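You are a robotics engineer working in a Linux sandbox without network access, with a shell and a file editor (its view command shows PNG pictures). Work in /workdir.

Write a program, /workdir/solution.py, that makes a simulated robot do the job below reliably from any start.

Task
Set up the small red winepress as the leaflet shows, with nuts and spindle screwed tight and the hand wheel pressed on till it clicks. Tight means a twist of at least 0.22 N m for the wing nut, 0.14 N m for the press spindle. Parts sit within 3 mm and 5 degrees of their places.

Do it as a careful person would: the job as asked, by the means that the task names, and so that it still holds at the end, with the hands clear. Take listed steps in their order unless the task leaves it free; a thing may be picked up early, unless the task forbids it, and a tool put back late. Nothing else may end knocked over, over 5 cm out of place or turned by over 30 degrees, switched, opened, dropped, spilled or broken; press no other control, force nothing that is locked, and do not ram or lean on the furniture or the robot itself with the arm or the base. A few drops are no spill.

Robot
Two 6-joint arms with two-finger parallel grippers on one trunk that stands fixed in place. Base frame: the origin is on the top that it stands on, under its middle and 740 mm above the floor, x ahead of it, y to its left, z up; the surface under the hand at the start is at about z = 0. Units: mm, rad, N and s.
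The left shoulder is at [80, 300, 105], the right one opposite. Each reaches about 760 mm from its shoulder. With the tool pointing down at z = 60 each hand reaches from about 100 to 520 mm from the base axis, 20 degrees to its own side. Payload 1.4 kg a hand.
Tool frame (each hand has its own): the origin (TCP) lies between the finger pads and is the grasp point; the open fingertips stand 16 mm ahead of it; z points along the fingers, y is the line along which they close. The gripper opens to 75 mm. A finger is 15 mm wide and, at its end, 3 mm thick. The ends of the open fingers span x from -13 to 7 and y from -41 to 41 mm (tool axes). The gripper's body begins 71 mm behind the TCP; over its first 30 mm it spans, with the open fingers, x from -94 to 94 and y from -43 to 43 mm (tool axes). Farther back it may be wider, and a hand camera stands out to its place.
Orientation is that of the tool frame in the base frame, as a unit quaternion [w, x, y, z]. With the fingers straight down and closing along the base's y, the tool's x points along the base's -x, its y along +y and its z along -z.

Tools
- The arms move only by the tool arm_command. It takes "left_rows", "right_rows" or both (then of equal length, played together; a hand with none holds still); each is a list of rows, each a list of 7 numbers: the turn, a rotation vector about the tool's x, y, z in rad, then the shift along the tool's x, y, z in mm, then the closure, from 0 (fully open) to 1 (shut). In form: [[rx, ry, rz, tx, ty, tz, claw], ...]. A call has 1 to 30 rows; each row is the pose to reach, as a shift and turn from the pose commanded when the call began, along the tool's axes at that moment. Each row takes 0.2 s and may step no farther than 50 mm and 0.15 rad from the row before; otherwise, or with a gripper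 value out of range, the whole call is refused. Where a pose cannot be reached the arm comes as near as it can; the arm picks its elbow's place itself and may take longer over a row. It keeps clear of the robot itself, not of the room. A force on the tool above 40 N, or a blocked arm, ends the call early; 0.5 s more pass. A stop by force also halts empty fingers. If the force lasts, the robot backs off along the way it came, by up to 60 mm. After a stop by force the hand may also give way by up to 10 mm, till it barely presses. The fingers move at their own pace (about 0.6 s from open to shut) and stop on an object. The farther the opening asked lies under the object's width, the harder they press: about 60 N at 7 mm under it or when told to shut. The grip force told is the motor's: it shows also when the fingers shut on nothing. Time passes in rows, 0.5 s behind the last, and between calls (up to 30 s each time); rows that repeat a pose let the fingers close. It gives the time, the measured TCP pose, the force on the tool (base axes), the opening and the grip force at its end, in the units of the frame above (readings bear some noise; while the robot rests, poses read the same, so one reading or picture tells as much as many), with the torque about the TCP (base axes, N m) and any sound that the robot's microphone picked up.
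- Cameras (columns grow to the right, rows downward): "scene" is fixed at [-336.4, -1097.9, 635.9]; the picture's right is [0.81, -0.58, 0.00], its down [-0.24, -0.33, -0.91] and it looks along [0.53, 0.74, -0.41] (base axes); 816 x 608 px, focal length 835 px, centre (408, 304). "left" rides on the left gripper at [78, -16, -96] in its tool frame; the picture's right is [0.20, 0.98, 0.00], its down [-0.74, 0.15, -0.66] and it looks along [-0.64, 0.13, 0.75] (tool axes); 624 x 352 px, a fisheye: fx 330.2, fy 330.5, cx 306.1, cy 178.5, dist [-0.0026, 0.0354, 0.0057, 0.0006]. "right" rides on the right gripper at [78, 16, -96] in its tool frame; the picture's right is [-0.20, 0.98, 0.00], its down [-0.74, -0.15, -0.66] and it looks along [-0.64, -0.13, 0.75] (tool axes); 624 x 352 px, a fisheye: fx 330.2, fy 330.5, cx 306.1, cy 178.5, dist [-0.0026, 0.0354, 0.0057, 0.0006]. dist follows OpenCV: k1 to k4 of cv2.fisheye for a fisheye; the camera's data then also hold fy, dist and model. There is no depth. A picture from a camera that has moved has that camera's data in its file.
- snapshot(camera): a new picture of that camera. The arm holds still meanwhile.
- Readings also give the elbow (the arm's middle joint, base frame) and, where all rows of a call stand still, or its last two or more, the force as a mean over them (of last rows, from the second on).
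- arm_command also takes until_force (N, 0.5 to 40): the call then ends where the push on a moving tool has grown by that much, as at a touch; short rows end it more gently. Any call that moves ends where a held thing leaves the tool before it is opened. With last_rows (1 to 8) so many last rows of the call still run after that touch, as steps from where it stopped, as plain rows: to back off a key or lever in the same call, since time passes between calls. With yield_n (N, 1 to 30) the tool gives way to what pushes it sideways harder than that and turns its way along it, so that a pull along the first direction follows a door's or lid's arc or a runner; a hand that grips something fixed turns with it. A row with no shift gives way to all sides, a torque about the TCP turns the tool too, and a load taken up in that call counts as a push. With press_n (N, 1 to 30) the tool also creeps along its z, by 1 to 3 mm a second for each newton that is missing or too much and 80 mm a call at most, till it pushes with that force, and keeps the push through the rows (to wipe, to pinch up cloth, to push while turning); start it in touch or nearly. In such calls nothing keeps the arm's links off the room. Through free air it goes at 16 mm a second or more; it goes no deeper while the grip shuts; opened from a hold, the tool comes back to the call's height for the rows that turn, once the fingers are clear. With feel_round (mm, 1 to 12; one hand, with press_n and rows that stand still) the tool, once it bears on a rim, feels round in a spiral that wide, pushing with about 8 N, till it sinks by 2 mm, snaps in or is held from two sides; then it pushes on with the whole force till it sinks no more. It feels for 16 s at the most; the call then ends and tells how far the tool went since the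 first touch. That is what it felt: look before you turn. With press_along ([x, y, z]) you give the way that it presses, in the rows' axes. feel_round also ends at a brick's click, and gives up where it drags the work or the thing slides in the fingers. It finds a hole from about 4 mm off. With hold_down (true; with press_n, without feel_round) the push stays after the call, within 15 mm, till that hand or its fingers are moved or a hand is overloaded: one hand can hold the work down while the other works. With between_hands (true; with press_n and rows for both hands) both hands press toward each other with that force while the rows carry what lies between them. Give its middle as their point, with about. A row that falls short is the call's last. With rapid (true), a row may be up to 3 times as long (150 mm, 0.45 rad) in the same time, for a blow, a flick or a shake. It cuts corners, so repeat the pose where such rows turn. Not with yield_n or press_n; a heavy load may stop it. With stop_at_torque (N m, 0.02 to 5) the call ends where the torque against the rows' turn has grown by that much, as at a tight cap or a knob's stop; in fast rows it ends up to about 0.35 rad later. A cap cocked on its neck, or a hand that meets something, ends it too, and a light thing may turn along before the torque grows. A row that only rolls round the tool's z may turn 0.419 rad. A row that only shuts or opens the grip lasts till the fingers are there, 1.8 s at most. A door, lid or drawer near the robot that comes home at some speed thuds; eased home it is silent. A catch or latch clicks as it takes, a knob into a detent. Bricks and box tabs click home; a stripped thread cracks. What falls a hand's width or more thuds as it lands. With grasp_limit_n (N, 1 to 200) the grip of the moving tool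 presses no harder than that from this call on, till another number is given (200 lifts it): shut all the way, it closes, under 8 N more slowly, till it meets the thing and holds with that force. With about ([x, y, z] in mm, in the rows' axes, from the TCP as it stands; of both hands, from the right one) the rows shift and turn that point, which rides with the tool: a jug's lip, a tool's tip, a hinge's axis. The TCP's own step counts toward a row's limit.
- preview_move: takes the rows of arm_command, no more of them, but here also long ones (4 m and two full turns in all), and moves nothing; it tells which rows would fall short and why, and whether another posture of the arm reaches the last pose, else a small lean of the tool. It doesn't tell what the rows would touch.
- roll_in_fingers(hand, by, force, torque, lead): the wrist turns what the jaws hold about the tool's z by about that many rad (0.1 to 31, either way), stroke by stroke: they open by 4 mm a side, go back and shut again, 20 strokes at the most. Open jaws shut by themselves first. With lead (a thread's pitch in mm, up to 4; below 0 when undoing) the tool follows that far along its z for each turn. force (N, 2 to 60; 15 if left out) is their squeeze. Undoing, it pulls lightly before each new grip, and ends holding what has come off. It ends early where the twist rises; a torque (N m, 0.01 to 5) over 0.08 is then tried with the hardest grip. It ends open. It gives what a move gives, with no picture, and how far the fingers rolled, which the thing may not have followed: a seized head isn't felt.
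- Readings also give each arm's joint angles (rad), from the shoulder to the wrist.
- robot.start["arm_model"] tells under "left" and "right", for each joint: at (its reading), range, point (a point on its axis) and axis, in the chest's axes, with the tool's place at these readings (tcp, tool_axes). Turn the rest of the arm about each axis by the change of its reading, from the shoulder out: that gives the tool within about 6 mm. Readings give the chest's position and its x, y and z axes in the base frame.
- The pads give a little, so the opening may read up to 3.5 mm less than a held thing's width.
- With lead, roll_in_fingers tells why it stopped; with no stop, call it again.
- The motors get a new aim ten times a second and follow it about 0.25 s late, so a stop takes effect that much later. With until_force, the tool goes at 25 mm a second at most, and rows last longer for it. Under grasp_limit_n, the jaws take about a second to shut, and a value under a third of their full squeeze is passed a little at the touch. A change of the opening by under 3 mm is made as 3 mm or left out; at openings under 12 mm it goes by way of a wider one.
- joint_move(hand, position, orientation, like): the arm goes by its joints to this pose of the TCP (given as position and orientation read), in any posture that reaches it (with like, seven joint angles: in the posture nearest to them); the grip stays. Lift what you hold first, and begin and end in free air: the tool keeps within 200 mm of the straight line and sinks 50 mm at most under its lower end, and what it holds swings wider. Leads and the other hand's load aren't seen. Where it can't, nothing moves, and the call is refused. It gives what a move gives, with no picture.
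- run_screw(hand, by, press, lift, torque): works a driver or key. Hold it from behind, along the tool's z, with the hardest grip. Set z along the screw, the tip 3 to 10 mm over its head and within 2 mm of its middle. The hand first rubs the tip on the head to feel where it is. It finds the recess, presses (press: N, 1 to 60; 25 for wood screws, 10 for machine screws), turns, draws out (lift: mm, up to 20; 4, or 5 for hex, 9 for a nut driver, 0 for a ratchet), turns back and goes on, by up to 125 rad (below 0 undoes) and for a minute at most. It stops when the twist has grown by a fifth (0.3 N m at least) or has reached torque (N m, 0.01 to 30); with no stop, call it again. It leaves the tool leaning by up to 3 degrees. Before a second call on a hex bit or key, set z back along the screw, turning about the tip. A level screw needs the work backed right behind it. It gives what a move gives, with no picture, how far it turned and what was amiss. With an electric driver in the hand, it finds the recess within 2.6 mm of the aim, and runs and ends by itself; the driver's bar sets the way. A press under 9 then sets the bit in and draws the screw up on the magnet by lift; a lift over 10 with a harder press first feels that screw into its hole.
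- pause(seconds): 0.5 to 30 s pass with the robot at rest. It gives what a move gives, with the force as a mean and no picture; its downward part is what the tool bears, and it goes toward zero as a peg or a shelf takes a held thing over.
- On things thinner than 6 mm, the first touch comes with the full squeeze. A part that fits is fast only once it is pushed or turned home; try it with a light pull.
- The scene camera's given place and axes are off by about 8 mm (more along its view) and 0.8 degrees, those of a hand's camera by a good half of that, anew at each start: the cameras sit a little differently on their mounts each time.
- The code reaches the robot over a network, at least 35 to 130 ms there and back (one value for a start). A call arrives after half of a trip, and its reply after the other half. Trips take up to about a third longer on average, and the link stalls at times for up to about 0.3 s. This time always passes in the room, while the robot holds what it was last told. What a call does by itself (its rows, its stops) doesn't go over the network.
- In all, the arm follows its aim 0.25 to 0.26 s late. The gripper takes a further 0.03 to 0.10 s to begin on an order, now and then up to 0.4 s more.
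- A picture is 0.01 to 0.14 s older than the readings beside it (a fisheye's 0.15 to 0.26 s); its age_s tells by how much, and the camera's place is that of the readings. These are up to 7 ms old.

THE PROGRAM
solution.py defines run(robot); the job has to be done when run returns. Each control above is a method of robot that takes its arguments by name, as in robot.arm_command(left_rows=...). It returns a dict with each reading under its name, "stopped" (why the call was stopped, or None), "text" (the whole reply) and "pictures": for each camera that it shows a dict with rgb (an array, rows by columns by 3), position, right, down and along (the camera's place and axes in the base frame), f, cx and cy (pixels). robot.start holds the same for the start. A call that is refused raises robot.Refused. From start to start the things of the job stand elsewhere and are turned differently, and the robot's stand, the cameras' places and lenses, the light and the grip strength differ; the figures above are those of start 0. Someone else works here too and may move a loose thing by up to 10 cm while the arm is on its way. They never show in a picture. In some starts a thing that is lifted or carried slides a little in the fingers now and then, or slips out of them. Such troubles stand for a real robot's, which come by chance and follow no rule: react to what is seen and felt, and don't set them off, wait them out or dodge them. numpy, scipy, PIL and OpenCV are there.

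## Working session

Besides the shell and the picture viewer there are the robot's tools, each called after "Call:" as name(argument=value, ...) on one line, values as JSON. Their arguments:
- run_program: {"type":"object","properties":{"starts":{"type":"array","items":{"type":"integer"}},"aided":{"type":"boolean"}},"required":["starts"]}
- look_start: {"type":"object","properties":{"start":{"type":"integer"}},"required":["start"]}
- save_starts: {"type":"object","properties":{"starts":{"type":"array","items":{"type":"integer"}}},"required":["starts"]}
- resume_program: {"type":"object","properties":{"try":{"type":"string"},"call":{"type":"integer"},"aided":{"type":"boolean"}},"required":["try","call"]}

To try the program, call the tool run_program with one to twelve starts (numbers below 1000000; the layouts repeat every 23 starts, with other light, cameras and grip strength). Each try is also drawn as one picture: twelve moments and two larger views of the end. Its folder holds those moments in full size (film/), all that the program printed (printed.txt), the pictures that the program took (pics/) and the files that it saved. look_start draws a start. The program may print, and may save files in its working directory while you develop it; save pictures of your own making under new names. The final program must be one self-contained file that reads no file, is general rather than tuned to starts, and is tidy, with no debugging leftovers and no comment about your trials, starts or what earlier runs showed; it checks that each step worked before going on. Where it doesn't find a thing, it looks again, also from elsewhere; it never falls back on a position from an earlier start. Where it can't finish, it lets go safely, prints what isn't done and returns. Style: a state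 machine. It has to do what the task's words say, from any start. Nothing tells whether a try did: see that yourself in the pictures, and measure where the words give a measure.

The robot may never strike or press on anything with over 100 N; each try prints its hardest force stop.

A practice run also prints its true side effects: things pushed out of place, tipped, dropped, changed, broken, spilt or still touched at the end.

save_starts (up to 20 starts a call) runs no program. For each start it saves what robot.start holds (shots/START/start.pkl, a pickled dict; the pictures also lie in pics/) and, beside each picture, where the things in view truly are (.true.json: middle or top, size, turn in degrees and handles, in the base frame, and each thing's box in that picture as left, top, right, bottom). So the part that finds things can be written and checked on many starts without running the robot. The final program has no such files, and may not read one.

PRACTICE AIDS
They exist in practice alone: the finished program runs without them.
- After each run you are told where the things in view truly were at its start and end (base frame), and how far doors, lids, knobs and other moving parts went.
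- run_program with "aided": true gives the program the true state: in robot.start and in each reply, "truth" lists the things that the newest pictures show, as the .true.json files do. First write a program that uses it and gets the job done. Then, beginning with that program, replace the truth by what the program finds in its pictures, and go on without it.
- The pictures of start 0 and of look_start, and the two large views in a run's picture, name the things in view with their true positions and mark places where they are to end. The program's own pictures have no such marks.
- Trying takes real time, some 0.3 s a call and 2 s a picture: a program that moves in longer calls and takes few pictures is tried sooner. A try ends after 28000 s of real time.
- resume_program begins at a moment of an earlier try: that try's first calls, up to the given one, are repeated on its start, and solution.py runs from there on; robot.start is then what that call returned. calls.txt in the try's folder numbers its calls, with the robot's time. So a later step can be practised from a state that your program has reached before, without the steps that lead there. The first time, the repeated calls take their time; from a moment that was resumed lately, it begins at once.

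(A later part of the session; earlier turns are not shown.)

```bash
cd /workdir && cat src/30_belief.py src/40_vision.py
```

```text
# ---------------------------------------------------------------------------
# What is known about the arms and the things: one Gaussian over a tree of frames
# ---------------------------------------------------------------------------

class Unknown:
    """A pose or a list of numbers that the belief estimates."""

    def __init__(self, value, at):
        self.value, self.at = value, at


class Belief:
    def __init__(self):
        self.unknowns = []
        self.cov = np.zeros((0, 0))

    def add(self, value, spread):
        size = len(self.cov)
        self.unknowns.append(Unknown(value, slice(size, size + len(spread))))
        self.cov = np.pad(self.cov, (0, len(spread)))
        self.reset(self.unknowns[-1], value, spread)
        return self.unknowns[-1]

    def drop_after(self, count):
        del self.unknowns[count:]
        size = self.unknowns[-1].at.stop
        self.cov = self.cov[:size, :size]

    def reset(self, unknown, value, spread):
        unknown.value = value
        self.cov[unknown.at] = self.cov[:, unknown.at] = 0
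        self.loosen(unknown, spread)

    def loosen(self, unknown, spread):
        """Adds doubt: standard deviations, or a matrix whose columns are independent errors."""
        root = np.diag(spread) if np.ndim(spread) == 1 else spread
        self.cov[unknown.at, unknown.at] += root @ root.T

    def fade(self, unknown, kept, spread):
        """Lets a list of numbers drift back toward zero with the given spread."""
        unknown.value = unknown.value * kept
        self.cov[unknown.at] *= kept
        self.cov[:, unknown.at] *= kept
        self.loosen(unknown, np.sqrt(1 - kept ** 2) * spread)

    def save(self):
        return [unknown.value for unknown in self.unknowns], self.cov.copy()

    def restore(self, saved):
        for unknown, value in zip(self.unknowns, saved[0]):
            unknown.value = value
        self.cov = saved[1].copy()

    def update(self, rounds):
        """Iterated Kalman update. Each round lists (Jacobian, information, gradient) terms."""
        before, size = self.save()[0], len(self.cov)
        change, cov = np.zeros(size), self.cov
        for terms in rounds:
            information, gradient = np.zeros((size, size)), np.zeros(size)
            for G, H, g in terms:
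                used = np.flatnonzero(G.any(0))
                information[np.ix_(used, used)] += G[:, used].T @ H @ G[:, used]
                gradient += g @ G
            cov = np.linalg.solve(np.eye(size) + self.cov @ information, self.cov)
            change = cov @ (gradient + information @ change)
            for unknown, value in zip(self.unknowns, before):
                step = change[unknown.at]
                unknown.value = value + step if value.ndim == 1 else value @ motion(step)
        self.cov = (cov + cov.T) / 2


class Frame:
    """A frame whose pose in its parent frame is estimated."""

    def __init__(self, belief, parent, local):
        self.belief, self.parent, self.local = belief, parent, local

    @property
    def pose(self):
        return self.parent.pose @ self.local.value if self.parent else self.local.value

    def jacobian(self):
        """How the frame moves in the world with each number of the belief."""
        G = self.parent.jacobian() if self.parent else np.zeros((6, len(self.belief.cov)))
        G[:, self.local.at] += adjoint(self.pose)
        return G

    def relative(self, other):
        """This frame as the other sees it, and the Jacobian of that in its own axes."""
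        pose = self.pose
        return inv(other.pose) @ pose, adjoint(inv(pose)) @ (self.jacobian() - other.jacobian())


class Tool(Frame):
    """The true tool frame: joint readings plus their offsets, flex under gravity and slack."""

    def __init__(self, base, side, errors, slack, q):
        super().__init__(base.belief, base, None)
        self.side, self.errors, self.slack, self.q = side, errors, slack, q

    def joint_error(self, q):
        offset, flex = self.errors.value.reshape(2, 6)
        return offset + flex * gravity_torque(q) + self.slack.value

    def frames(self, q):
        return self.parent.pose @ np.array(links(q + self.joint_error(q), self.side))

    def pose_at(self, q):
        return self.parent.pose @ forward(q + self.joint_error(q), self.side)

    def joints_for(self, pose):
        """The joint readings at which the tool truly has this pose."""
        true = inverse(inv(self.parent.pose) @ pose, self.side)
        return true - self.joint_error(true - self.joint_error(true))

    @property
    def pose(self):
        return self.pose_at(self.q)

    def jacobian(self):
        columns = jacobian(self.frames(self.q), np.zeros(3)).T
        G = self.parent.jacobian()
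        G[:, self.errors.at] = np.c_[columns, columns * gravity_torque(self.q)]
        G[:, self.slack.at] = columns
        return G


class Thing(Frame):
    """A part, lying on the table, seated on another part or held by a tool."""

    def __init__(self, belief, kind):
        super().__init__(belief, None, belief.add(np.eye(4), np.zeros(6)))
        self.kind, self.shape = kind, SHAPES[kind]
        self.known = self.seated = False

    @property
    def middle(self):
        return apply(self.pose, self.shape.middle)

    def errors(self, spread, frame):
        """Errors along and about a frame's axes (else the world's, through the middle) in the thing's own."""
        return adjoint(inv(self.pose) @ (shift(*self.middle) if frame is None else frame)) * spread

    def put(self, pose, spread, parent=None, frame=None):
        self.parent, self.known = parent, True
        self.local.value = inv(parent.pose) @ pose if parent else pose
        self.belief.reset(self.local, self.local.value, self.errors(spread, frame))

    def loosen(self, spread, frame=None):
        self.belief.loosen(self.local, self.errors(spread, frame))
# ---------------------------------------------------------------------------
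# Pictures: projection, edges and features
# ---------------------------------------------------------------------------

NUDGE = np.array([0.05] * 3 + [2e-4] * 3)
NUDGES = motion(np.diag(NUDGE))
OPPONENT_COLOURS = np.float32([[0.33, 0.8, 0.3], [0.33, -0.8, 0.3], [0.33, 0, -0.6]])


def hidden(points, triangles, slack=1.0):
    """Which points lie behind a triangle, as seen from the origin."""
    if not len(triangles) or not len(points):
        return np.zeros(len(points), bool)
    sides = np.cross(triangles, np.roll(triangles, -1, 1))
    volume = (sides[:, 0] * triangles[:, 2]).sum(1)
    sides, volume = np.float32(sides[volume < 0]), np.float32(volume[volume < 0])
    rays = np.float32(points * (1 - slack / norm(points))[:, None])
    a, b, c = (rays @ sides[:, k].T for k in range(3))
    return ((np.maximum(np.maximum(a, b), c) <= 0) & (a + b + c < volume)).any(1)


def sample(image, uv, how=cv2.INTER_LINEAR):
    return cv2.remap(image, np.float32(uv), None, how, borderMode=cv2.BORDER_REPLICATE)


def colour_gradients(rgb):
    """The gradients of three opponent colours, and how large noise makes them."""
    colours = cv2.GaussianBlur(np.float32(rgb), (0, 0), 0.6) @ OPPONENT_COLOURS
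    gx, gy = cv2.Sobel(colours, -1, 1, 0) / 8, cv2.Sobel(colours, -1, 0, 1) / 8
    return gx, gy, 0.7 + 0.012 * cv2.blur(colours[..., 0], (9, 9))


def edge_maps(gx, gy, noise):
    """For eight directions of the normal: how surely an edge runs through each pixel."""
    xx, xy, yy = (np.einsum("ijk,ijk->ij", a, b) / noise ** 2 for a, b in ((gx, gx), (gx, gy), (gy, gy)))
    maps = []
    for angle in np.arange(8) * np.pi / 8:
        c, s = float(np.cos(angle)), float(np.sin(angle))
        across = np.abs(c * c * xx + 2 * c * s * xy + s * s * yy)
        edge = np.maximum(0, np.sqrt(across) - 2 * np.sqrt(np.abs(xx + yy - across))) ** 2
        maps.append(edge / (edge + 6))
    return maps


def tints(rgb):
    """Redness, yellowness and brightness, on a log scale."""
    return np.log(np.float32(rgb) + 20) @ np.float32([[1, 0, 0], [-1, 1, 1], [0, -1, 0]])


def normal_index(tangent):
    return np.rint(heading(tangent) * 8 / np.pi + 4).astype(int) % 8


class Picture:
    """A picture of a hand's fisheye camera. `eye` is its frame, `wood` the table's tint in that camera."""

    def __init__(self, data, eye, opening, wood):
        self.rgb, self.eye, self.opening, self.wood = data["rgb"], eye, opening, wood
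        self.focal = np.array([data["f"], data["fy"]])
        self.centre = np.array([data["cx"], data["cy"]])
        self.lens = np.r_[np.asarray(data["dist"], float)[::-1], 1]
        self.size = np.array(self.rgb.shape[1::-1])
        self.gx, self.gy, self.noise = colour_gradients(self.rgb)
        self.place_gripper()

    def place_gripper(self):
        self.gripper = apply(inv(self.eye.local.value), gripper_triangles(self.opening))

    def project(self, points):
        r = np.hypot(points[..., 0], points[..., 1]) + 1e-9
        angle = np.arctan2(r, points[..., 2])
        scale = angle * np.polyval(self.lens, angle ** 2) / r
        return points[..., :2] * scale[..., None] * self.focal + self.centre

    def rays(self, uv):
        xy = (uv - self.centre) / self.focal
        angle = r = norm(xy)[..., None] + 1e-9
        for _ in range(8):
            angle = r / np.polyval(self.lens, angle ** 2)
        return np.concatenate([xy / r * np.sin(angle), np.cos(angle)], -1)

    def inside(self, uv, border=3):
        return ((uv > border) & (uv < self.size - 1 - border)).all(-1)

    def shows(self, points, screens):
        """Which points, given in the camera's frame, are in the picture and behind none of the screens."""
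        shown = self.inside(self.project(points))
        for triangles in screens:
            shown[shown] = ~hidden(points[shown], triangles)
        return shown

    def tints_at(self, points):
        return tints(sample(self.rgb, self.project(points)[None])[0]) if len(points) else np.zeros((0, 3))

    def against_wood(self, tint):
        """A tint less the wood's, free of the camera's colour cast and saturation."""
        return (tint - self.wood) / [self.wood[1] + self.wood[0], self.wood[1] + self.wood[0], 1]

    def open_pixels(self):
        """An image that is 0 where the gripper is in the way and 1 elsewhere."""
        mask = np.ones(self.rgb.shape[:2], np.float32)
        corners = self.gripper[(self.gripper[..., 2] > 1).all(1)]
        along = np.linspace(0, 1, 6)[:, None]
        rims = corners[:, :, None] * (1 - along) + np.roll(corners, -1, 1)[:, :, None] * along
        for rim in self.project(rims).reshape(len(corners), -1, 2):
            cv2.fillPoly(mask, [np.int32(np.rint(rim))], 0)
        return cv2.erode(mask, np.ones((7, 7)), borderValue=0)

    def features(self):
        """Rays and descriptors of SIFT features off the gripper."""
        grey = cv2.createCLAHE(2.0, (6, 4)).apply(cv2.cvtColor(self.rgb, cv2.COLOR_RGB2GRAY))
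        sift = cv2.SIFT_create(1500, contrastThreshold=0.015)
        points, descriptors = sift.detectAndCompute(grey, np.uint8(self.open_pixels()))
        if len(points) < 2:
            return np.zeros((0, 3)), np.zeros((0, 128))
        uv = np.array([point.pt for point in points]) - 0.25
        return self.rays(uv), np.sqrt(descriptors / descriptors.sum(1, keepdims=True))


def outline(shape, T, step):
    """Points and tangents on the edges that show from the origin, `step` radians apart."""
    facing = (shape.normals * (inv(T)[:3, 3] - shape.ends[:, :1])).sum(2) > 0
    ends = shape.ends[(facing[:, 0] != facing[:, 1]) | (shape.sharp & facing[:, 0])]
    seen = apply(T, ends)
    lengths = norm(unit(seen[:, 0]) - unit(seen[:, 1])) / step
    total = np.r_[0, np.cumsum(lengths)]
    at = np.arange(0.5, total[-1])
    edge = np.searchsorted(total, at) - 1
    tangents = ends[edge, 1] - ends[edge, 0]
    points = ends[edge, 0] + ((at - total[edge]) / lengths[edge])[:, None] * tangents
    shown = ~hidden(apply(T, points), apply(T, shape.triangles))
    return points[shown], unit(tangents[shown])


class Edges:
    """The outline of a shape in a picture, with the picture's edges near each of its points."""

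    def __init__(self, picture, shape, T, screens, reach):
        self.picture = picture
        points, tangents = outline(shape, T, 4 / picture.focal[0])
        seen = apply(T, points)
        shown = picture.shows(seen, screens)
        self.points, self.tangents = points[shown], tangents[shown]
        self.count = len(self.points)
        self.share = self.count / max(len(points), 1)
        if self.count:
            self.uv = picture.project(seen[shown])
            along = unit(picture.project(apply(T, self.points + 0.1 * self.tangents)) - self.uv)
            self.across = along[:, ::-1] * [1, -1]
            self.collect(along, reach)

    def collect(self, along, reach):
        """Keeps the four strongest edges on the normal of each point."""
        picture, steps = self.picture, span(reach, 0.5)
        lines = self.uv[:, None] + steps[:, None] * self.across[:, None]
        gx, gy = (sum(sample(g, lines + k * along[:, None], cv2.INTER_CUBIC) for k in (-1, 0, 1)) / 3
                  for g in (picture.gx, picture.gy))
        slope, skew = (norm(gx * d[:, :1, None] + gy * d[:, 1:, None]) for d in (self.across, along))
        strength = np.maximum(0, slope - 1.5 * skew) / sample(picture.noise, lines)
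        a, b, c = slope[:, :-2], slope[:, 1:-1], slope[:, 2:]
        strength = strength[:, 1:-1] * ((b >= a) & (b > c))
        places = steps[1:-1] + 0.25 * (a - c) / np.minimum(a - 2 * b + c, -1e-6)
        best = np.argsort(-strength, 1)[:, :4]
        strength = np.take_along_axis(strength, best, 1)
        self.found = np.take_along_axis(places, best, 1).clip(-reach, reach)
        self.trust = strength ** 2 / (strength ** 2 + 4) * np.sqrt(strength / (strength[:, :1] + 1e-6))

    def offsets(self, T):
        return ((self.picture.project(apply(T, self.points)) - self.uv) * self.across).sum(-1)

    def agreement(self, T, blur):
        """For each point, how well an edge of the picture lies on it."""
        misses = self.found - self.offsets(T)[..., None]
        return (self.trust * np.exp(-0.5 * (misses / blur) ** 2)).max(-1)

    def pull(self, T, blur):
        """Information and gradient for a small motion of the shape in its own axes."""
        offsets = self.offsets(T)
        misses = self.found - offsets[:, None]
        shares = self.trust * np.exp(-0.5 * (misses / blur) ** 2)
        total = shares.sum(1)
        miss = (shares * misses).sum(1) / (total + 1e-9)
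        J = (self.offsets(T @ NUDGES) - offsets) / NUDGE[:, None]
        weighted = J * total / (total + 0.15) / blur ** 2
        damping = np.eye(6) + weighted @ J.T @ self.common_error(T)
        return np.linalg.solve(damping, weighted @ J.T), np.linalg.solve(damping, weighted @ miss)

    def common_error(self, T):
        """The covariance of errors that all points share, which their number doesn't lessen."""
        middle = self.points.mean(0)
        sight = middle - inv(T)[:3, 3]
        sideways = 0.2 * norm(sight) / self.picture.focal[0]
        turning = sideways / (norm(self.points - middle).mean() + 1)
        cov = np.diag([sideways ** 2] * 3 + [turning ** 2] * 3)
        cov[:3, :3] += np.outer(sight, sight) * turning ** 2
        carry = adjoint(shift(*middle))
        return carry @ cov @ carry.T


class Overlap:
    """Features that two pictures share."""

    def __init__(self, first, second, features):
        self.eyes = first.eye, second.eye
        (rays_a, a), (rays_b, b) = features[first], features[second]
        self.rays = np.zeros((2, 0, 3))
        if len(a) and len(b):
            likeness = a @ b.T
            match, top = likeness.argmax(1), np.partition(likeness, -2, 1)[:, -2:]
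            mutual = likeness.argmax(0)[match] == np.arange(len(a))
            good = mutual & (1 - top[:, 1] < 0.6 * (1 - top[:, 0])) & (top[:, 1] > 0.85)
            self.rays = np.stack([rays_a[good], rays_b[match[good]]])

    def geometry(self, A, B):
        """Per feature: the pixels by which its rays miss each other, where they cross and how sharply."""
        a, b = (rays @ np.swapaxes(T[..., :3, :3], -1, -2) for rays, T in zip(self.rays, (A, B)))
        start = A[..., None, :3, 3]
        baseline = B[..., None, :3, 3] - start
        ta, tb, ab = np.cross(baseline, a), np.cross(baseline, b), np.cross(a, b)
        miss = 330 * (ta * b).sum(-1) / np.sqrt((ta * ta + tb * tb).sum(-1) + 1e-9)
        depth = (tb * ab).sum(-1) / ((ab * ab).sum(-1) + 1e-12)
        return miss, start + depth[..., None] * a, np.where(depth > 100, norm(ab), 0)

    def term(self, blur):
        A, B = (eye.pose for eye in self.eyes)
        miss, _, crossing = self.geometry(A, B)
        J = np.concatenate([(self.geometry(*moved)[0] - miss) / NUDGE[:, None]
                            for moved in ((NUDGES @ A, B), (A, NUDGES @ B))])
        weighted = J * (crossing > 0) / (1 + (miss / blur) ** 2 / 2) ** 2 / blur ** 2
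        return np.concatenate([eye.jacobian() for eye in self.eyes]), weighted @ J.T, -weighted @ miss

    def points(self):
        miss, points, crossing = self.geometry(*(eye.pose for eye in self.eyes))
        return points[(np.abs(miss) < 0.8) & (crossing > 0.2)]
```

```bash
cd /workdir && cat src/50_search.py src/60_arm.py
```

```text
# ---------------------------------------------------------------------------
# Finding the table and the things on it
# ---------------------------------------------------------------------------

AREA = np.array([[20.0, -760.0], [780.0, 860.0]])
CELL = 2.0
LYING = turn(0, np.pi / 2)

# The ways in which a thing can rest on the table, each with the turn after which it looks the same.
RESTS = {
    "press": [(np.eye(4), 2 * np.pi)],
    "ring": [(np.eye(4), np.pi / 4)],
    "hoop": [(np.eye(4), np.pi / 4)],
    "yoke": [(np.eye(4), np.pi)],
    "rack": [(np.eye(4), np.pi)],
    "block": [(np.eye(4), np.pi / 2)],
    "beaker": [(np.eye(4), 0)],
    "parcel": [(np.eye(4), 0)],
    "plunger": [(np.eye(4), 0)],
    "wheel": [(np.eye(4), 0)],
    "nut": [(shift(z=8.3) @ LYING @ shift(z=-11), 2 * np.pi)],
    "spindle": [(shift(z=11.5) @ turn(0, 83 * DEG) @ shift(z=-39), 2 * np.pi)],
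    "stave": [(shift(z=6) @ turn(1, np.pi / 2) @ shift(z=-45), np.pi)],
}


# Redness, yellowness and brightness against the table's wood, and how much they vary.
RED, BLACK, OAK = (0.8, -0.3, -0.5), (-0.29, -0.5, -0.72), (0.12, 0.2, -0.35)
TINTS = {
    "press": ((0.25, -0.05, -0.5), (0.3, 0.2, 0.4)), "hoop": (RED, (0.35, 0.25, 0.4)), "yoke": (RED, (0.35, 0.25, 0.4)),
    "ring": (BLACK, (0.15, 0.2, 0.3)), "wheel": (BLACK, (0.15, 0.2, 0.3)),
    "rack": (OAK, (0.12, 0.2, 0.3)), "stave": (OAK, (0.12, 0.2, 0.3)), "plunger": (OAK, (0.12, 0.2, 0.3)),
    "block": ((-0.03, 0, 0), (0.1, 0.15, 0.2)), "parcel": ((-0.06, -0.03, 0.02), (0.08, 0.12, 0.12)),
    "beaker": ((-0.14, -0.24, -0.2), (0.12, 0.15, 0.2)), "nut": ((-0.03, 0.4, -0.1), (0.12, 0.18, 0.3)),
    "spindle": ((-0.22, -0.42, -0.25), (0.1, 0.16, 0.3)),
}


def tint_misfit(kind, tint, channels=3):
    usual, spread = TINTS[kind]
    return (((tint - usual) / spread)[..., :channels] ** 2).sum(-1)


def level_grid(low, high, step):
    x, y = (np.arange(a, b, step) for a, b in zip(low, high))
    return np.stack(np.broadcast_arrays(x[:, None], y[None], 0.0), -1)


def table_plane(pictures):
    """The frame of the nearly level plane on which the pictures' textures agree best."""
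    tile, heights = 10, span(40, 2)
    grid = level_grid((60, -700), (710, 800), 5)
    total, squares = np.zeros((2, len(heights)) + grid.shape[:2], np.float32)
    for picture in pictures:
        grey = np.float32(picture.rgb).sum(2)
        fine = cv2.GaussianBlur(grey, (0, 0), 1.0) - cv2.GaussianBlur(grey, (0, 0), 2.5)
        fine *= picture.open_pixels() / np.sqrt(cv2.GaussianBlur(fine ** 2, (0, 0), 5) + 9)
        into = inv(picture.eye.pose)
        under, level, over = (picture.project(apply(into, grid + z * UP)) for z in (-40, 0, 40))
        for k, u in enumerate(heights / 40):
            texture = sample(fine, level + u * (over - under) / 2 + u * u * ((over + under) / 2 - level))
            total[k] += texture
            squares[k] += texture ** 2
    rows, columns = np.array(grid.shape[:2]) // tile
    match = (total ** 2 - squares).reshape(len(heights), rows, tile, columns, tile).mean((2, 4))
    match = np.arcsinh(match.reshape(len(heights), -1))
    middles = grid.reshape(rows, tile, columns, tile, 3).mean((1, 3)).reshape(-1, 3) - [350, 0, -1]
    plane = np.zeros(3)
    for steps in ((0.005, 0.003, 2), (0.001, 0.0006, 0.4)):
        planes = plane + lattice(span(12, 1), span(12, 1), span(12, 1)) * steps
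        index = (planes @ middles.T - heights[0]) / 2
        scores = sum(np.interp(at, np.arange(len(heights)), m) for at, m in zip(index.T, match.T))
        plane = planes[scores.argmax()]
    return motion([350, 0, plane[2], plane[1], -plane[0], 0]) @ shift(x=-350)


def find_leaflet(points):
    """The pose of the leaning sheet on which the most features lie."""
    points = points[(points[:, 2] > 15) & (points[:, 0] < AREA[1, 0] - 40)]
    best, pose = 40, None
    for yaw in span(15, 0.5) * DEG:
        sheet = apply(inv(turn(2, yaw) @ LEAFLET_LEAN), points)
        for level in sheet[:40 * (len(sheet) // 40):len(sheet) // 40 or 1, 2]:
            across = np.sort(sheet[np.abs(sheet[:, 2] - level) < 2.5, 1])
            ends = np.searchsorted(across, across + 410)
            first = (ends - np.arange(len(ends))).argmax()
            if ends[first] - first > best:
                best, middle = ends[first] - first, np.percentile(across[first:ends[first]], [0.5, 99.5]).mean()
                pose = turn(2, yaw) @ shift(level / LEAFLET_LEAN[0, 2], middle)
    return pose


class Bench:
    """The bare wood. Past its rim other things may stand, the taller the farther out."""

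    def __init__(self, top):
        wood = np.uint8((np.abs(top.paint[..., :2]) < [0.15, 0.2]).all(-1))
        _, labels, stats, _ = cv2.connectedComponentsWithStats(cv2.morphologyEx(wood, cv2.MORPH_OPEN, np.ones((9, 9))))
        hull = cv2.convexHull(np.float32(top.grid[labels == 1 + stats[1:, cv2.CC_STAT_AREA].argmax(), :2]))
        corners = cv2.approxPolyDP(hull, 6, True)[:, 0]
        self.inward = unit(np.roll(corners, -1, 0) - corners)[:, ::-1] * [-1, 1]
        self.rim = (self.inward * corners).sum(1)

    def inset(self, points):
        return (points[..., :2] @ self.inward.T - self.rim).min(-1)

    def height(self, points):
        return np.clip(-0.6 * (self.inset(points) + 15), 0, 130)


class TopView:
    """The pictures laid onto level planes, on which level edges keep their true shape."""

    MARGIN = 90

    def __init__(self, pictures, area):
        self.pictures, self.low = pictures, area[0]
        self.grid = level_grid(*area, CELL)
        self.masks = [picture.open_pixels() for picture in pictures]
        self.slices, self.paint = {}, self.tints(10)

    def layers(self, z):
        """Per picture: the window of cells that it shows, their colours and their weights."""
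        for picture, mask in zip(self.pictures, self.masks):
            eye = picture.eye.pose
            into = inv(eye)
            coarse = self.grid[::8, ::8] + z * UP
            quality = ((eye[2, 3] - z) / norm(coarse - eye[:3, 3])).clip(0, 1)
            cells = np.argwhere((sample(mask, picture.project(apply(into, coarse))) > 0) & (quality > 0.5))
            if not len(cells):
                continue
            window = tuple(slice(max(0, 8 * a - 8), 8 * b + 9) for a, b in zip(cells.min(0), cells.max(0)))
            points = self.grid[window] + z * UP
            uv = picture.project(apply(into, points))
            steep = ((eye[2, 3] - z) / norm(points - eye[:3, 3]) - 0.5).clip(0, 1)
            blur = max(0.3, 0.35 * CELL * picture.focal[0] / max(eye[2, 3] - z, 60))
            colours = sample(cv2.GaussianBlur(picture.rgb, (0, 0), blur), uv)
            yield picture, window, colours, np.float32(2 * steep * sample(mask, uv))

    def edges(self, z):
        if z not in self.slices:
            total = np.zeros((8,) + self.grid.shape[:2], np.float32)
            weights = np.full(self.grid.shape[:2], 0.1, np.float32)
            for _, window, colours, weight in self.layers(z):
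                gx, gy, noise = colour_gradients(colours)
                for k, edge in enumerate(edge_maps(gy, gx, noise)):
                    total[k][window] += weight * edge
                weights[window] += weight
            spread = [cv2.GaussianBlur(cv2.dilate(edge / weights, np.ones((2, 2))), (0, 0), 0.7) for edge in total]
            self.slices[z] = [np.pad(np.int8(100 * (edge - cv2.blur(edge, (15, 15)))), self.MARGIN)
                              for edge in spread]
        return self.slices[z]

    def tints(self, z):
        """Each cell's tint against the wood; far from any tint where no picture shows the cell."""
        total = np.zeros(self.grid.shape[:2] + (4,), np.float32) + [0.01, 0.01, 0.01, 1e-3]
        for picture, window, colours, weight in self.layers(z):
            total[window] += np.dstack([picture.against_wood(tints(colours)) * weight[..., None], weight])
        return np.float32(total[..., :3] / total[..., 3:])

    def candidates(self, kind, shape, rest, period, allowed, count):
        """The poses at which the shape's outline from above and its colour fit best."""
        far = turn(0, np.pi) @ shift(z=-3000) @ rest
        points, tangents = outline(shape, far, 2 / 3000)
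        chosen = np.linspace(0, len(points) - 1, min(len(points), 70)).astype(int)
        points, tangents = apply(rest, points[chosen]), tangents[chosen] @ rest[:3, :3].T
        levels = np.array([6, 11, 16, 22, 26, 33, 39, 48, 60, 66, 96, 167, 192])
        levels = levels[np.abs(points[:, 2:] - levels).argmin(1)]
        rows, columns = self.grid.shape[:2]
        skin = apply(rest, shape.skin[::8])
        paint = np.exp(-tint_misfit(kind, self.paint, 2) / 2) * 20 * len(points) / len(skin)
        paint = np.pad(np.int16(paint), self.MARGIN)
        best, best_yaw = np.zeros((rows, columns), np.int16), np.zeros((rows, columns), np.float32)
        for yaw in np.linspace(0, period, int(period * norm(points[:, :2]).mean() / 2.5) + 2)[:-1]:
            score = np.zeros((rows, columns), np.int16)
            cells = np.rint(apply(turn(2, yaw), points)[:, :2] / CELL).astype(int) + self.MARGIN
            for (i, j), k, z in zip(cells, normal_index(apply(turn(2, yaw), tangents)), levels):
                score += self.edges(z)[k][i:i + rows, j:j + columns]
            for i, j in np.rint(apply(turn(2, yaw), skin)[:, :2] / CELL).astype(int) + self.MARGIN:
                score += paint[i:i + rows, j:j + columns]
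            best_yaw[score > best] = yaw
            np.maximum(best, score, out=best)
        poses, best = [], best * allowed
        for _ in range(count):
            i, j = np.unravel_index(best.argmax(), best.shape)
            poses.append(shift(*self.grid[i, j] - [1, 1, 0]) @ turn(2, best_yaw[i, j]) @ rest)
            best[max(0, i - 6):i + 7, max(0, j - 6):j + 7] = 0
        return poses


class Guess:
    """A shape at a pose on the table, fitted to pictures and judged by them."""

    def __init__(self, kind, shape, pose, pictures, screens):
        self.kind, self.shape, self.pose = kind, shape, pose
        views = [(picture, inv(picture.eye.pose)) for picture in pictures]
        for reach, blur in ((6, 2.5), (4, 1.2), (3, 0.8)):
            found = [(Edges(picture, shape, into @ self.pose, screens[picture], reach), into) for picture, into in views]
            found = [(edges, into) for edges, into in found if edges.share > 0.4 and edges.count > 8]
            found = sorted(found, key=lambda pair: -pair[0].count)[:5]
            views = [(edges.picture, into) for edges, into in found]
            for _ in range(3 if found else 0):
                self.slide(found, blur)
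        self.support, self.tint = 0.0, np.zeros(3)
        if found:
            agreement = np.concatenate([edges.agreement(into @ self.pose, 0.8) for edges, into in found])
            self.support = agreement.sum() / (len(agreement) + 10)
            self.tint = np.median([self.tint_in(picture, into, screens[picture]) for picture, into in views], 0)

    @property
    def middle(self):
        return apply(self.pose, self.shape.middle)

    @property
    def merit(self):
        return self.support - 0.02 * tint_misfit(self.kind, self.tint)

    def slide(self, found, blur):
        frame = shift(*self.middle)
        ways = adjoint(inv(self.pose) @ frame)[:, [0, 1, 5]]
        H, g = map(sum, zip(*(edges.pull(into @ self.pose, blur) for edges, into in found)))
        step = np.linalg.solve(ways.T @ H @ ways + np.diag([0.05, 0.05, 30]), ways.T @ g)
        self.pose = frame @ shift(*step[:2]) @ turn(2, step[2]) @ inv(frame) @ self.pose

    def tint_in(self, picture, into, screens):
        T = into @ self.pose
        skin, ground = apply(T, self.shape.skin), apply(into, polygon(self.shape.radius + 8, 0, 40, self.middle[:2]))
        own, around = (picture.tints_at(points[picture.shows(points, [apply(T, self.shape.triangles), *screens])])
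                       for points in (skin, ground))
        if not len(own) or not len(around):
            return np.zeros(3)
        return np.r_[picture.against_wood(np.median(own, 0))[:2], np.median(own[:, 2]) - np.median(around[:, 2])]
# ---------------------------------------------------------------------------
# Driving a soft arm with friction
# ---------------------------------------------------------------------------

FULL_OPENING = 75.0
STIFFNESS = np.array([80.0, 80.0, 80.0, 10.0, 10.0, 10.0]) * 1000
SLACK = np.array([0.12, 0.12, 0.15, 0.2, 0.2, 0.2]) * DEG
READING_NOISE = np.full(6, 0.03 * DEG)
MOUNTS = {1: motion([78, -16, -96, -0.599, -0.488, 1.304]), -1: motion([78, 16, -96, -0.516, -0.633, 1.690])}
NO_PUSH = np.zeros(6)


class Trouble(Exception):
    """Something didn't go as it should; the state machine decides what follows."""


def paced(path, speeds):
    """Rows along a joint path, at about the given mm a row for each leg, eased at both ends."""
    poses = forward(path, 0)
    steps = six_vector(inv(poses[:-1]) @ poses[1:])
    times = np.r_[0, np.cumsum(np.maximum(norm(steps[:, :3]), 330 * norm(steps[:, 3:])) / speeds + 1e-6)]
    rows = int(times[-1]) + 4
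    rates = np.minimum(1, np.minimum(np.arange(1, rows + 1) / 2, np.arange(rows, 0, -1) ** 1.5 / 8))
    at = times[-1] * np.cumsum(rates) / rates.sum()
    return np.stack([np.interp(at, times, joint) for joint in path.T], 1)


def within_limits(q, margin):
    return np.clip(q, JOINT_LOW + margin, JOINT_HIGH - margin)


class Friction:
    """Learns how far each joint's aim has to lead the joint: friction, sag and the load's weight."""

    def __init__(self):
        self.belief = Belief()
        band, growth = np.array([0.22, 0.3, 0.3, 0.4, 0.4, 0.3]), np.array([0, 0.1, 0.07, 0.1, 0.1, 0.1])
        self.model = self.belief.add(np.r_[band, growth, np.zeros(12)] * DEG,
                                     np.repeat([0.12, 0.04, 0.15, 0.06], 6) * DEG)
        self.weight = self.belief.add(np.zeros(1), [0.0])

    def terms(self, q, direction):
        load = gravity_torque(q)
        factors = np.stack([direction, direction * np.abs(load), np.ones_like(q), load], -2)
        frames = links(q, 0)
        lift = jacobian(frames, frames[-1][..., :3, 3])[..., 2] / STIFFNESS
        return np.concatenate([factors[..., k, None, :] * np.eye(6) for k in range(4)] + [lift[..., None]], -1)

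    def lead(self, q, direction):
        return self.terms(q, direction + 0 * q) @ np.r_[self.model.value, self.weight.value]

    def learn(self, q, direction, lead):
        weight = np.diag(np.where(np.abs(direction) > 0.99, 1 / (0.2 * DEG) ** 2, 1 / (0.7 * DEG) ** 2))
        surprise = np.clip(lead - self.lead(q, direction), -3 * DEG, 3 * DEG)
        self.belief.loosen(self.model, np.repeat([0.01, 0, 0.04, 0], 6) * DEG)
        self.belief.update([[(self.terms(q, direction), weight, weight @ surprise)]])

    def expect_load(self, spread):
        self.belief.reset(self.weight, np.zeros(1), [spread])


class Arm:
    def __init__(self, robot, belief, hand):
        self.robot, self.belief, self.hand = robot, belief, hand
        self.side = 1 if hand == "left" else -1
        base = Frame(belief, None, belief.add(np.eye(4), [8, 8, 8, 0.03, 0.03, 0.03]))
        flex, flex_spread = np.array([[0, 0.7, 0.95, 7, 13, 13], [0.1, 0.4, 0.4, 2, 3, 4]]) / 1000
        errors = belief.add(np.r_[np.zeros(6), flex], np.r_[np.full(6, 0.035), flex_spread])
        self.tool = Tool(base, self.side, errors, belief.add(np.zeros(6), SLACK), self.joints(robot.start))
        self.eye = Frame(belief, self.tool, belief.add(MOUNTS[self.side], [3, 3, 5, 0.006, 0.006, 0.006]))
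        self.friction, self.wood = Friction(), np.zeros(3)
        self.reply, self.held, self.claw = robot.start, None, 0.0
        self.forget_aim()

    q = property(lambda self: self.tool.q)
    pose = property(lambda self: self.tool.pose)
    opening = property(lambda self: self.reply[self.hand + "_opening"])

    def joints(self, reply):
        q = np.array(reply[self.hand + "_joint angles"], float)[[0, 1, 3, 4, 5, 6]]
        return (q - [0, 0, 0, 0, np.pi / 2, 0]) * [-self.side, 1, 1, 1, -self.side, -self.side]

    def read(self, reply):
        q = self.joints(reply)
        self.belief.fade(self.tool.slack, np.exp(-norm(q - self.q) / 1.5), SLACK)
        self.belief.loosen(self.tool.slack, READING_NOISE)
        self.reply, self.tool.q = reply, q

    def forget_aim(self):
        """Rows count from the commanded pose; after a stop that is only known roughly."""
        self.aim, self.aim_known, self.direction = self.q, False, np.zeros(6)

    def fix_aim(self):
        """In free air, a joint move makes the commanded pose known again."""
        if self.aim_known:
            return
        aim = within_limits(self.aim, 0.02)
        pose = forward(aim, self.side)
        x, y, z, w = Rotation.from_matrix(pose[:3, :3]).as_quat().tolist()
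        try:
            self.read(self.robot.joint_move(hand=self.hand, position=pose[:3, 3].tolist(), orientation=[w, x, y, z]))
            self.aim, self.aim_known = aim, True
        except self.robot.Refused:
            pass

    def send(self, aims, **options):
        """Plays joint aims as rows, split where a step or a call would be too long."""
        aims = np.r_[[self.aim], within_limits(aims, 0.005)]
        poses = forward(aims, self.side)
        steps = six_vector(inv(poses[:-1]) @ poses[1:])
        parts = np.maximum(norm(steps[:, :3]) / 46, norm(steps[:, 3:]) / 0.14).astype(int) + 1
        aims = np.concatenate([np.linspace(a, b, n + 1)[1:] for a, b, n in zip(aims, aims[1:], parts)])
        for chunk in np.array_split(aims, -(-len(aims) // 30)):
            steps = six_vector(inv(forward(self.aim, self.side)) @ forward(chunk, self.side))
            rows = np.c_[steps[:, 3:], steps[:, :3], np.full(len(steps), self.claw)].tolist()
            try:
                reply = self.robot.arm_command(**{self.hand + "_rows": rows}, **options)
            except self.robot.Refused as refusal:
                raise Trouble(f"a move of the {self.hand} arm was refused: {refusal}")
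            self.read(reply)
            self.aim = chunk[-1]
            if reply["stopped"] or any("out of reach" in key for key in reply):
                self.forget_aim()
                raise Trouble(f"the {self.hand} arm stopped short: {reply['stopped'] or 'out of reach'}")

    def lead_for(self, rows, push=NO_PUSH, point=None):
        """The aims that take the joints along the rows while the tool exerts `push` at `point`."""
        directions, last = [], self.q
        for q in rows:
            self.direction = np.clip(self.direction + (q - last) / (0.08 * DEG), -1, 1)
            directions.append(self.direction)
            last = q
        frames = self.tool.frames(rows)
        at = frames[-1][:, :3, 3] if point is None else apply(frames[-1], point)
        torque = np.einsum("rjk,rk->rj", jacobian(frames, at), push + np.zeros((len(rows), 6)))
        return rows + self.friction.lead(rows, np.array(directions)) + torque / STIFFNESS

    def follow(self, path, speed=32, free=True):
        """Runs along a joint path. In free air, the arm's lag at the end is learnt from."""
        rows = paced(np.r_[[self.q], path], speed)
        self.send(self.lead_for(np.r_[rows, rows[-1:]]))
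        if free:
            self.friction.learn(self.q, self.direction, self.aim - self.q)

    def straight(self, pose, start=None):
        """The joint path on which the tool goes straight to a pose."""
        return self.tool.joints_for(between(self.pose if start is None else start, pose, np.linspace(0, 1, 13)[1:]))

    def relax(self):
        """Takes the strain off the joints, so that the tool stays where it is and pushes nothing."""
        self.direction = np.zeros(6)
        self.send(np.linspace(self.aim, self.q + self.friction.lead(self.q, self.direction), 3)[1:])

    def grip(self, opening, force=200):
        self.claw = float(np.clip(1 - opening / FULL_OPENING, 0, 1))
        self.send([self.aim] * 2, grasp_limit_n=force)

    def snapshot(self, eye=None):
        data = self.robot.snapshot(camera=self.hand)["pictures"][self.hand]
        return Picture(data, eye or self.eye, self.opening, self.wood)
```

```bash
cd /workdir && cat src/70_scene.py src/75_paths.py
```

```text
# ---------------------------------------------------------------------------
# The scene: both arms and all things, kept up to date from pictures
# ---------------------------------------------------------------------------

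# Postures of the left arm (mirrored for the right) whose pictures cover its side of the table.
SURVEY = np.array([
    [1.3, -0.15, 1.5, 1.4, 0.7, -1.9], [1.1, 0.2, 1.35, 1.3, 0.95, -1.85], [1.05, -0.35, 1.85, 1.4, 0.95, -1.85],
    [0.05, -0.1, 1.55, 1.25, 0.8, -1.8], [-0.35, 0.1, 1.25, 1.3, 0.45, -1.8], [-0.2, -0.4, 1.55, 1.45, 0, 0],
    [-0.35, -0.2, 1.55, 1.45, -0.8, 1.85], [0.25, -0.1, 1.65, 1.3, -0.85, 1.8], [-0.3, -0.55, 1.85, 1.45, -0.9, 1.8]])
SURVEY_OPENINGS = (75, 15, 45, 15, 15, 75, 15, 30, 15)
PARK = np.array([0.6, -0.5, 1.6, 1.35, 0, 0])
FINDING_ORDER = ("press", "ring", "hoop", "yoke", "rack", "block", "plunger", "wheel", "beaker", "parcel", "spindle", "nut")
ON_TABLE = np.array([1, 1, 0.02, 2e-4, 2e-4, 0.02])
COARSE_TO_FINE = ((12, 5), (8, 2.5), (4, 1.3), (3, 0.8))


def mirrored(q, side):
    return q * [side, 1, 1, 1, side, side]


class Sighting:
    """A shape that is fixed to a frame, as one picture shows it."""

    def __init__(self, picture, frame, shape, screens, reach, offset=np.eye(4)):
        self.picture, self.frame, self.offset = picture, frame, offset
        self.edges = Edges(picture, shape, self.pose, screens, reach)

    @property
    def pose(self):
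        return inv(self.picture.eye.pose) @ self.frame.pose @ self.offset

    def term(self, blur):
        T, G = self.frame.relative(self.picture.eye)
        return (adjoint(inv(self.offset)) @ G, *self.edges.pull(T @ self.offset, blur))


class Scene:
    def __init__(self, robot):
        self.belief = Belief()
        self.arms = [Arm(robot, self.belief, hand) for hand in ("left", "right")]
        counts = dict.fromkeys(SHAPES, 1) | {"stave": 8, "nut": 2}
        self.things = [Thing(self.belief, kind) for kind, count in counts.items() for _ in range(count)]
        self.press, self.bench = self.one("press"), None

    def all(self, kind):
        return [thing for thing in self.things if thing.kind == kind]

    def one(self, kind):
        return self.all(kind)[0]

    def fit(self, sightings, schedule):
        """Updates the belief from the sightings that `sightings(reach)` makes, coarse to fine."""
        def rounds():
            for reach, blur in schedule:
                seen = [sighting for sighting in sightings(reach) if sighting.edges.count > 3]
                for _ in range(3):
                    yield [sighting.term(blur) for sighting in seen]
        self.belief.update(rounds())

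    def sightings(self, pictures, things, reach):
        known = [thing for thing in self.things if thing.known]
        poses = np.array([thing.pose for thing in known])
        for picture in pictures:
            seen = inv(picture.eye.pose) @ poses
            middles = np.array([apply(T, thing.shape.middle) for T, thing in zip(seen, known)])
            cones = np.arcsin(np.minimum(1, [thing.shape.radius for thing in known] / norm(middles)))
            for k, thing in enumerate(known):
                if thing in things and angle_between(middles[k], UP) < 1.0 + cones[k]:
                    near = np.flatnonzero(angle_between(middles, middles[k]) < cones + cones[k])
                    screens = [apply(seen[j], known[j].shape.triangles) for j in near if j != k]
                    yield Sighting(picture, thing, thing.shape, [picture.gripper] + screens, reach)

    def finger_sightings(self, pictures, reach):
        for picture, side in itertools.product(pictures, (1, -1)):
            others = np.r_[GRIPPER_BODY.triangles, FINGERS[-side].triangles - [0, side * picture.opening / 2, 0]]
            screens = [apply(inv(picture.eye.local.value), others)]
            yield Sighting(picture, picture.eye.parent, FINGERS[side], screens, reach, shift(y=side * picture.opening / 2))

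    def survey(self):
        """Takes pictures from above with both hands. Each keeps the arm's slack at its moment."""
        for arm in self.arms:
            arm.fix_aim()
            part = np.linspace(0, 1, 9)[1:]
            lean = turn(2, arm.q[0]) @ turn(1, -0.55 * part) @ turn(2, -arm.q[0])
            lift = shift(z=(270 - arm.pose[2, 3]) * part) @ about(arm.pose[:3, 3], lean) @ arm.pose
            arm.follow(np.r_[arm.tool.joints_for(lift), [mirrored(PARK, arm.side)]])
        pictures = []
        for arm in self.arms:
            for q, opening in zip(mirrored(SURVEY, arm.side), SURVEY_OPENINGS):
                arm.claw = 1 - opening / FULL_OPENING
                arm.follow(np.linspace(arm.q, q, 30))
                tool = Tool(arm.tool.parent, arm.side, arm.tool.errors, self.belief.add(np.zeros(6), SLACK), arm.q)
                pictures.append(arm.snapshot(Frame(self.belief, tool, arm.eye.local)))
            arm.follow(np.linspace(arm.q, mirrored(PARK, arm.side), 30))
        return pictures

    def calibrate(self, pictures):
        """Finds the arms' errors from the fingers, from shared features and from the table's plane."""
        self.fit(lambda reach: self.finger_sightings(pictures, reach), ((24, 10),) + COARSE_TO_FINE)
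        for picture in pictures:
            picture.place_gripper()
        features = {picture: picture.features() for picture in pictures}
        overlaps = [Overlap(a, b, features) for a, b in itertools.combinations(pictures, 2)]
        overlaps = [overlap for overlap in overlaps if overlap.rays.shape[1] >= 8]
        self.belief.update([overlap.term(blur) for overlap in overlaps] for blur in (30, 20, 12, 8, 5, 3, 2, 1, 1))
        table = table_plane(pictures)
        for arm in self.arms:
            arm.tool.parent.local.value = inv(table) @ arm.tool.parent.pose
        ahead = level_grid((120, -150), (500, 150), 10).reshape(-1, 3)
        for arm in self.arms:
            own = [(picture, apply(inv(picture.eye.pose), ahead)) for picture in pictures if picture.wood is arm.wood]
            seen = [picture.tints_at(points[picture.shows(points, [picture.gripper])]) for picture, points in own]
            arm.wood[:] = np.median(np.concatenate(seen), 0)
        return overlaps

    def take_stock(self):
        """Surveys the table, calibrates both arms and finds the things."""
        lasting = len(self.belief.unknowns)
        pictures = self.survey()
        overlaps = self.calibrate(pictures)
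        top = TopView(pictures, AREA)
        self.bench = Bench(top)
        sheet = find_leaflet(np.concatenate([overlap.points() for overlap in overlaps]))
        if sheet is not None:
            self.one("leaflet").put(sheet, ON_TABLE * [2, 2, 1, 1, 1, 0.5])
        for kind in FINDING_ORDER:
            for thing in self.all(kind):
                self.locate(thing, top, RESTS[kind][:1])
        self.fit(lambda reach: self.sightings(pictures, self.parts(), reach), COARSE_TO_FINE[2:])
        self.belief.drop_after(lasting)

    def parts(self):
        return [thing for thing in self.things if thing.known and thing.kind != "leaflet"]

    def support(self, picture, thing):
        """The share of a thing's outline that the picture bears out; None if it hardly shows the thing."""
        for sighting in self.sightings([picture], [thing], 3):
            if sighting.edges.count > 12:
                return sighting.edges.agreement(sighting.pose, 0.9).mean()

    def examine(self, arm, thing, doubt, frame=None):
        """Fits the scene to a new picture, both with the thing as it was and with it shifted."""
        picture, eye = arm.snapshot(), arm.eye.pose[:3, 3]
        near = [other for other in self.parts() if other is thing or norm(other.middle - eye) < 200 + other.shape.radius]
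        before, outcomes = self.belief.save(), []
        for scale, handicap in ((0.1, 0), (1, 0.03)):
            self.belief.restore(before)
            thing.loosen(scale * doubt, frame)
            self.fit(lambda reach: self.sightings([picture], near, reach), COARSE_TO_FINE)
            outcomes.append(((self.support(picture, thing) or 0) - handicap, self.belief.save()))
        support, state = max(outcomes, key=lambda outcome: outcome[0])
        self.belief.restore(state)
        return support

    def locate(self, thing, top, rests):
        """Looks for a thing wherever the table is free, and tells whether it was found."""
        thing.known = False
        shape = FULL_RACK if thing.kind == "rack" and not self.one("stave").known else thing.shape
        allowed = (self.bench.inset(top.grid) > -12) & (self.distance(top.grid + 4 * UP, 10) > 3)
        screens = {picture: [picture.gripper] for picture in top.pictures}
        guesses = [Guess(thing.kind, shape, pose, top.pictures, screens) for rest in rests
                   for pose in top.candidates(thing.kind, shape, *rest, allowed, 3 if shape.radius > 50 else 8)]
        guesses = [guess for guess in guesses if self.distance(apply(guess.pose, shape.skin), 0).min() > -5]
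        best = max(guesses, key=lambda guess: guess.merit, default=None)
        if best and best.merit > 0.12:
            thing.put(best.pose, 2 * ON_TABLE)
            for stave, place in zip(self.all("stave"), RACK_PLACES if shape is FULL_RACK else ()):
                stave.put(best.pose @ place, [0.4, 0.4, 0.1, 0.002, 0.002, 0.01], thing)
        return thing.known

    def distance(self, points, enough, but=()):
        """The distance of points from the things, exact up to `enough`."""
        nearest = np.full(points.shape[:-1], float(enough))
        solids = [(thing.shape, thing.pose) for thing in self.things if thing.known and thing not in but]
        for shape, pose in solids:
            offsets = points - apply(pose, shape.middle)
            near = np.einsum("...i,...i", offsets, offsets) < (shape.radius + enough) ** 2
            if near.any():
                nearest[near] = np.minimum(nearest[near], shape.distance(apply(inv(pose), points[near])))
        return nearest
# ---------------------------------------------------------------------------
# Paths that keep clear of the table, the things and the robot itself
# ---------------------------------------------------------------------------

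WIDE = 28.0
HIGH = np.array([0, -0.35, 1.25, 1.3, 0, 0])
SMALL_SHIFTS = shift(*(9 * unit(lattice((-1, 0, 1), (-1, 0, 1), (0, 1))[np.arange(18) != 8] * 1.0)).T)
SMALL_TURNS = np.concatenate([shift(z=3) @ turn(axis, [-0.08, 0.08]) for axis in range(3)])


def hand_balls(side, opening):
    finger = FINGER_BALLS + [0, opening / 2, 0, 0]
    return np.r_[finger, finger * [1, -1, 1, 1], HAND_BALLS, [CAMERA_BALL * [1, side, 1, 1]]]


def joint_line(a, b):
    return np.linspace(a, b, int(np.abs((b - a) * [2, 2, 2, 1, 1, 0.6]).max() / 0.08) + 2)[1:]


class Pilot:
    """Moves one arm through the scene."""

    def __init__(self, scene, arm):
        self.scene, self.arm = scene, arm
        self.other = next(other for other in scene.arms if other is not arm)
        self.random = np.random.default_rng(0)

    def room(self, q, opening, but=(), grasping=False):
        """The least free space round the arm, and what it carries, in each posture."""
        arm, scene = self.arm, self.scene
        hand = hand_balls(arm.side, opening)
        if arm.held and not grasping:
            hand = np.r_[hand, np.c_[apply(arm.held.local.value, arm.held.shape.skin), np.zeros(150)]]
        frames = arm.tool.frames(q)
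        groups = [(6, hand), (3, LINK_BALLS[3]), (2, LINK_BALLS[2]), (1, LINK_BALLS[1])]
        points = np.concatenate([apply(frames[link], balls[:, :3]) for link, balls in groups], 1)
        radii = np.concatenate([balls[:, 3] for _, balls in groups])
        above = points[..., 2] - radii
        if grasping:
            above[:, radii < 1] *= 6
        free = np.minimum(above - scene.bench.height(points), scene.distance(points, 80, (*but, arm.held)) - radii)
        coarse = np.flatnonzero((radii[:-3] > 5) | (np.arange(len(radii) - 3) % 5 == 0))
        robot = STAND.distance(points[:, coarse])
        robot[:, :-5] = np.minimum(robot[:, :-5], UPPER_ARM.distance(apply(inv(frames[1]), points[:, coarse[:-5]])))
        if not grasping:
            robot = np.minimum(robot, self.room_from_other(points[:, coarse]))
        return np.minimum(free.min(1), (robot - radii[coarse]).min(1)).clip(None, WIDE)

    def room_from_other(self, points):
        frames = self.other.tool.frames(self.other.q)
        groups = [*LINK_BALLS.items(), (6, np.array([(0, 0, -20, 60), (-44, 0, -90, 75), (70, 0, -100, 40)]))]
        centres = np.concatenate([apply(frames[link], balls[:, :3]) for link, balls in groups])
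        return (norm(points[..., None, :] - centres) - np.concatenate([balls[:, 3] for _, balls in groups])).min(-1)

    def way_out(self, q):
        """Small steps that lead from a posture up and away into wide free space."""
        tool, opening = self.arm.tool, self.arm.opening
        path, room = [q], self.room(q[None], opening)[0]
        while room < WIDE and len(path) < 25:
            pose = tool.pose_at(path[-1])
            moves = np.r_[SMALL_SHIFTS, about(pose[:3, 3], SMALL_TURNS)]
            options = within_limits(tool.joints_for(moves @ pose), 0.03)
            rooms = self.room(options, opening)
            rises = tool.pose_at(options)[:, 2, 3] - pose[2, 3]
            best = np.argmax(rooms + 0.25 * rises - 3 * norm(options - path[-1]))
            path.append(options[best])
            room = rooms[best]

    def bridge(self, start, goal):
        """The shortest free path over random raised postures; legs are checked as they are needed."""
        opening = self.arm.opening
        needed = min(WIDE - 6, self.room(np.array([start, goal]), opening).min() - 2)
        for scatter in (0.1, 0.25, 0.4):
            nodes = start + self.random.uniform(-0.1, 1.1, (80, 1)) * (goal - start)
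            nodes[:, 1:4] += self.random.uniform(0, 1.1, (80, 1)) * (HIGH - nodes)[:, 1:4]
            nodes = within_limits(nodes + self.random.normal(0, scatter, nodes.shape), 0.05)
            nodes = np.r_[[start, goal], nodes[self.room(nodes, opening) >= WIDE]]
            lengths = norm((nodes[:, None] - nodes) * [2, 2, 2, 1, 1, 0.6]) + 0.2
            free = set()
            for _ in range(80):
                _, before = dijkstra(lengths, indices=1, return_predecessors=True)
                stops = [0]
                while before[stops[-1]] >= 0:
                    stops.append(before[stops[-1]])
                legs = list(zip(stops, stops[1:]))
                for i, j in [leg for leg in legs if leg not in free]:
                    if self.room(joint_line(nodes[i], nodes[j]), opening).min() < needed:
                        lengths[i, j] = lengths[j, i] = 0
                        break
                    free.add((i, j))
                else:
                    if legs:
                        return np.concatenate([joint_line(nodes[i], nodes[j]) for i, j in legs])
                    break
        raise Trouble(f"the {self.arm.hand} arm finds no free path")

    def run(self, path):
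        self.arm.follow(path, np.clip(1.3 * self.room(path, self.arm.opening), 8, 36))

    def travel(self, goal):
        """Goes to a posture, by the shortest way if that is no tighter than its ends."""
        arm = self.arm
        goal = within_limits(goal, 0.02)
        path = joint_line(arm.q, goal)
        rooms = self.room(np.r_[[arm.q], path], arm.opening)
        if rooms.min() < min(rooms[0], rooms[-1]) - 1 or (rooms < WIDE - 6).sum() > 5:
            out, back = self.way_out(arm.q), self.way_out(goal)[::-1]
            path = np.r_[out[1:], self.bridge(out[-1], back[0]), back[1:]]
        self.run(path)

    def viewpoint(self, point, distance, pitch, unlike=()):
        """A free posture whose camera sees a point from about `pitch` above, unlike the given directions."""
        arm = self.arm
        azimuth, down, roll, extra = lattice(span(180, 20)[1:], pitch + span(15, 15), span(180, 20)[1:], (0, 60, 140)).T
        sights = shift(*point) @ turn(2, azimuth * DEG) @ turn(1, (90 + down) * DEG) @ shift(z=-distance - extra)
        q = arm.tool.joints_for(sights @ turn(2, roll * DEG) @ turn(0, -0.27) @ inv(arm.eye.local.value))
        cost = 0.3 * norm(q - arm.q) + np.abs(down - pitch) / 30 + extra / 50
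        for direction in unlike:
            cost += 3 * np.abs(sights[:, :3, 2] @ direction) ** 2
        order = [k for k in np.argsort(cost) if joint_room(q[k]) > 0.08]
        for chosen in np.array_split(np.array(order[:300], int), 10) if len(order) >= 10 else ():
            lines = np.linspace(sights[chosen, :3, 3], point + 45 * -sights[chosen, :3, 2], 14, axis=1)
            clear = np.minimum(self.scene.distance(lines, 10, [self.other.held]), self.room_from_other(lines) + 35)
            good = chosen[(clear.min(1) > 3) & (self.room(q[chosen], arm.opening) > WIDE - 6)]
            if len(good):
                return q[good[0]]

    def park(self):
        if np.abs(self.arm.q - mirrored(PARK, self.arm.side)).max() > 0.1:
            self.travel(mirrored(PARK, self.arm.side))
```

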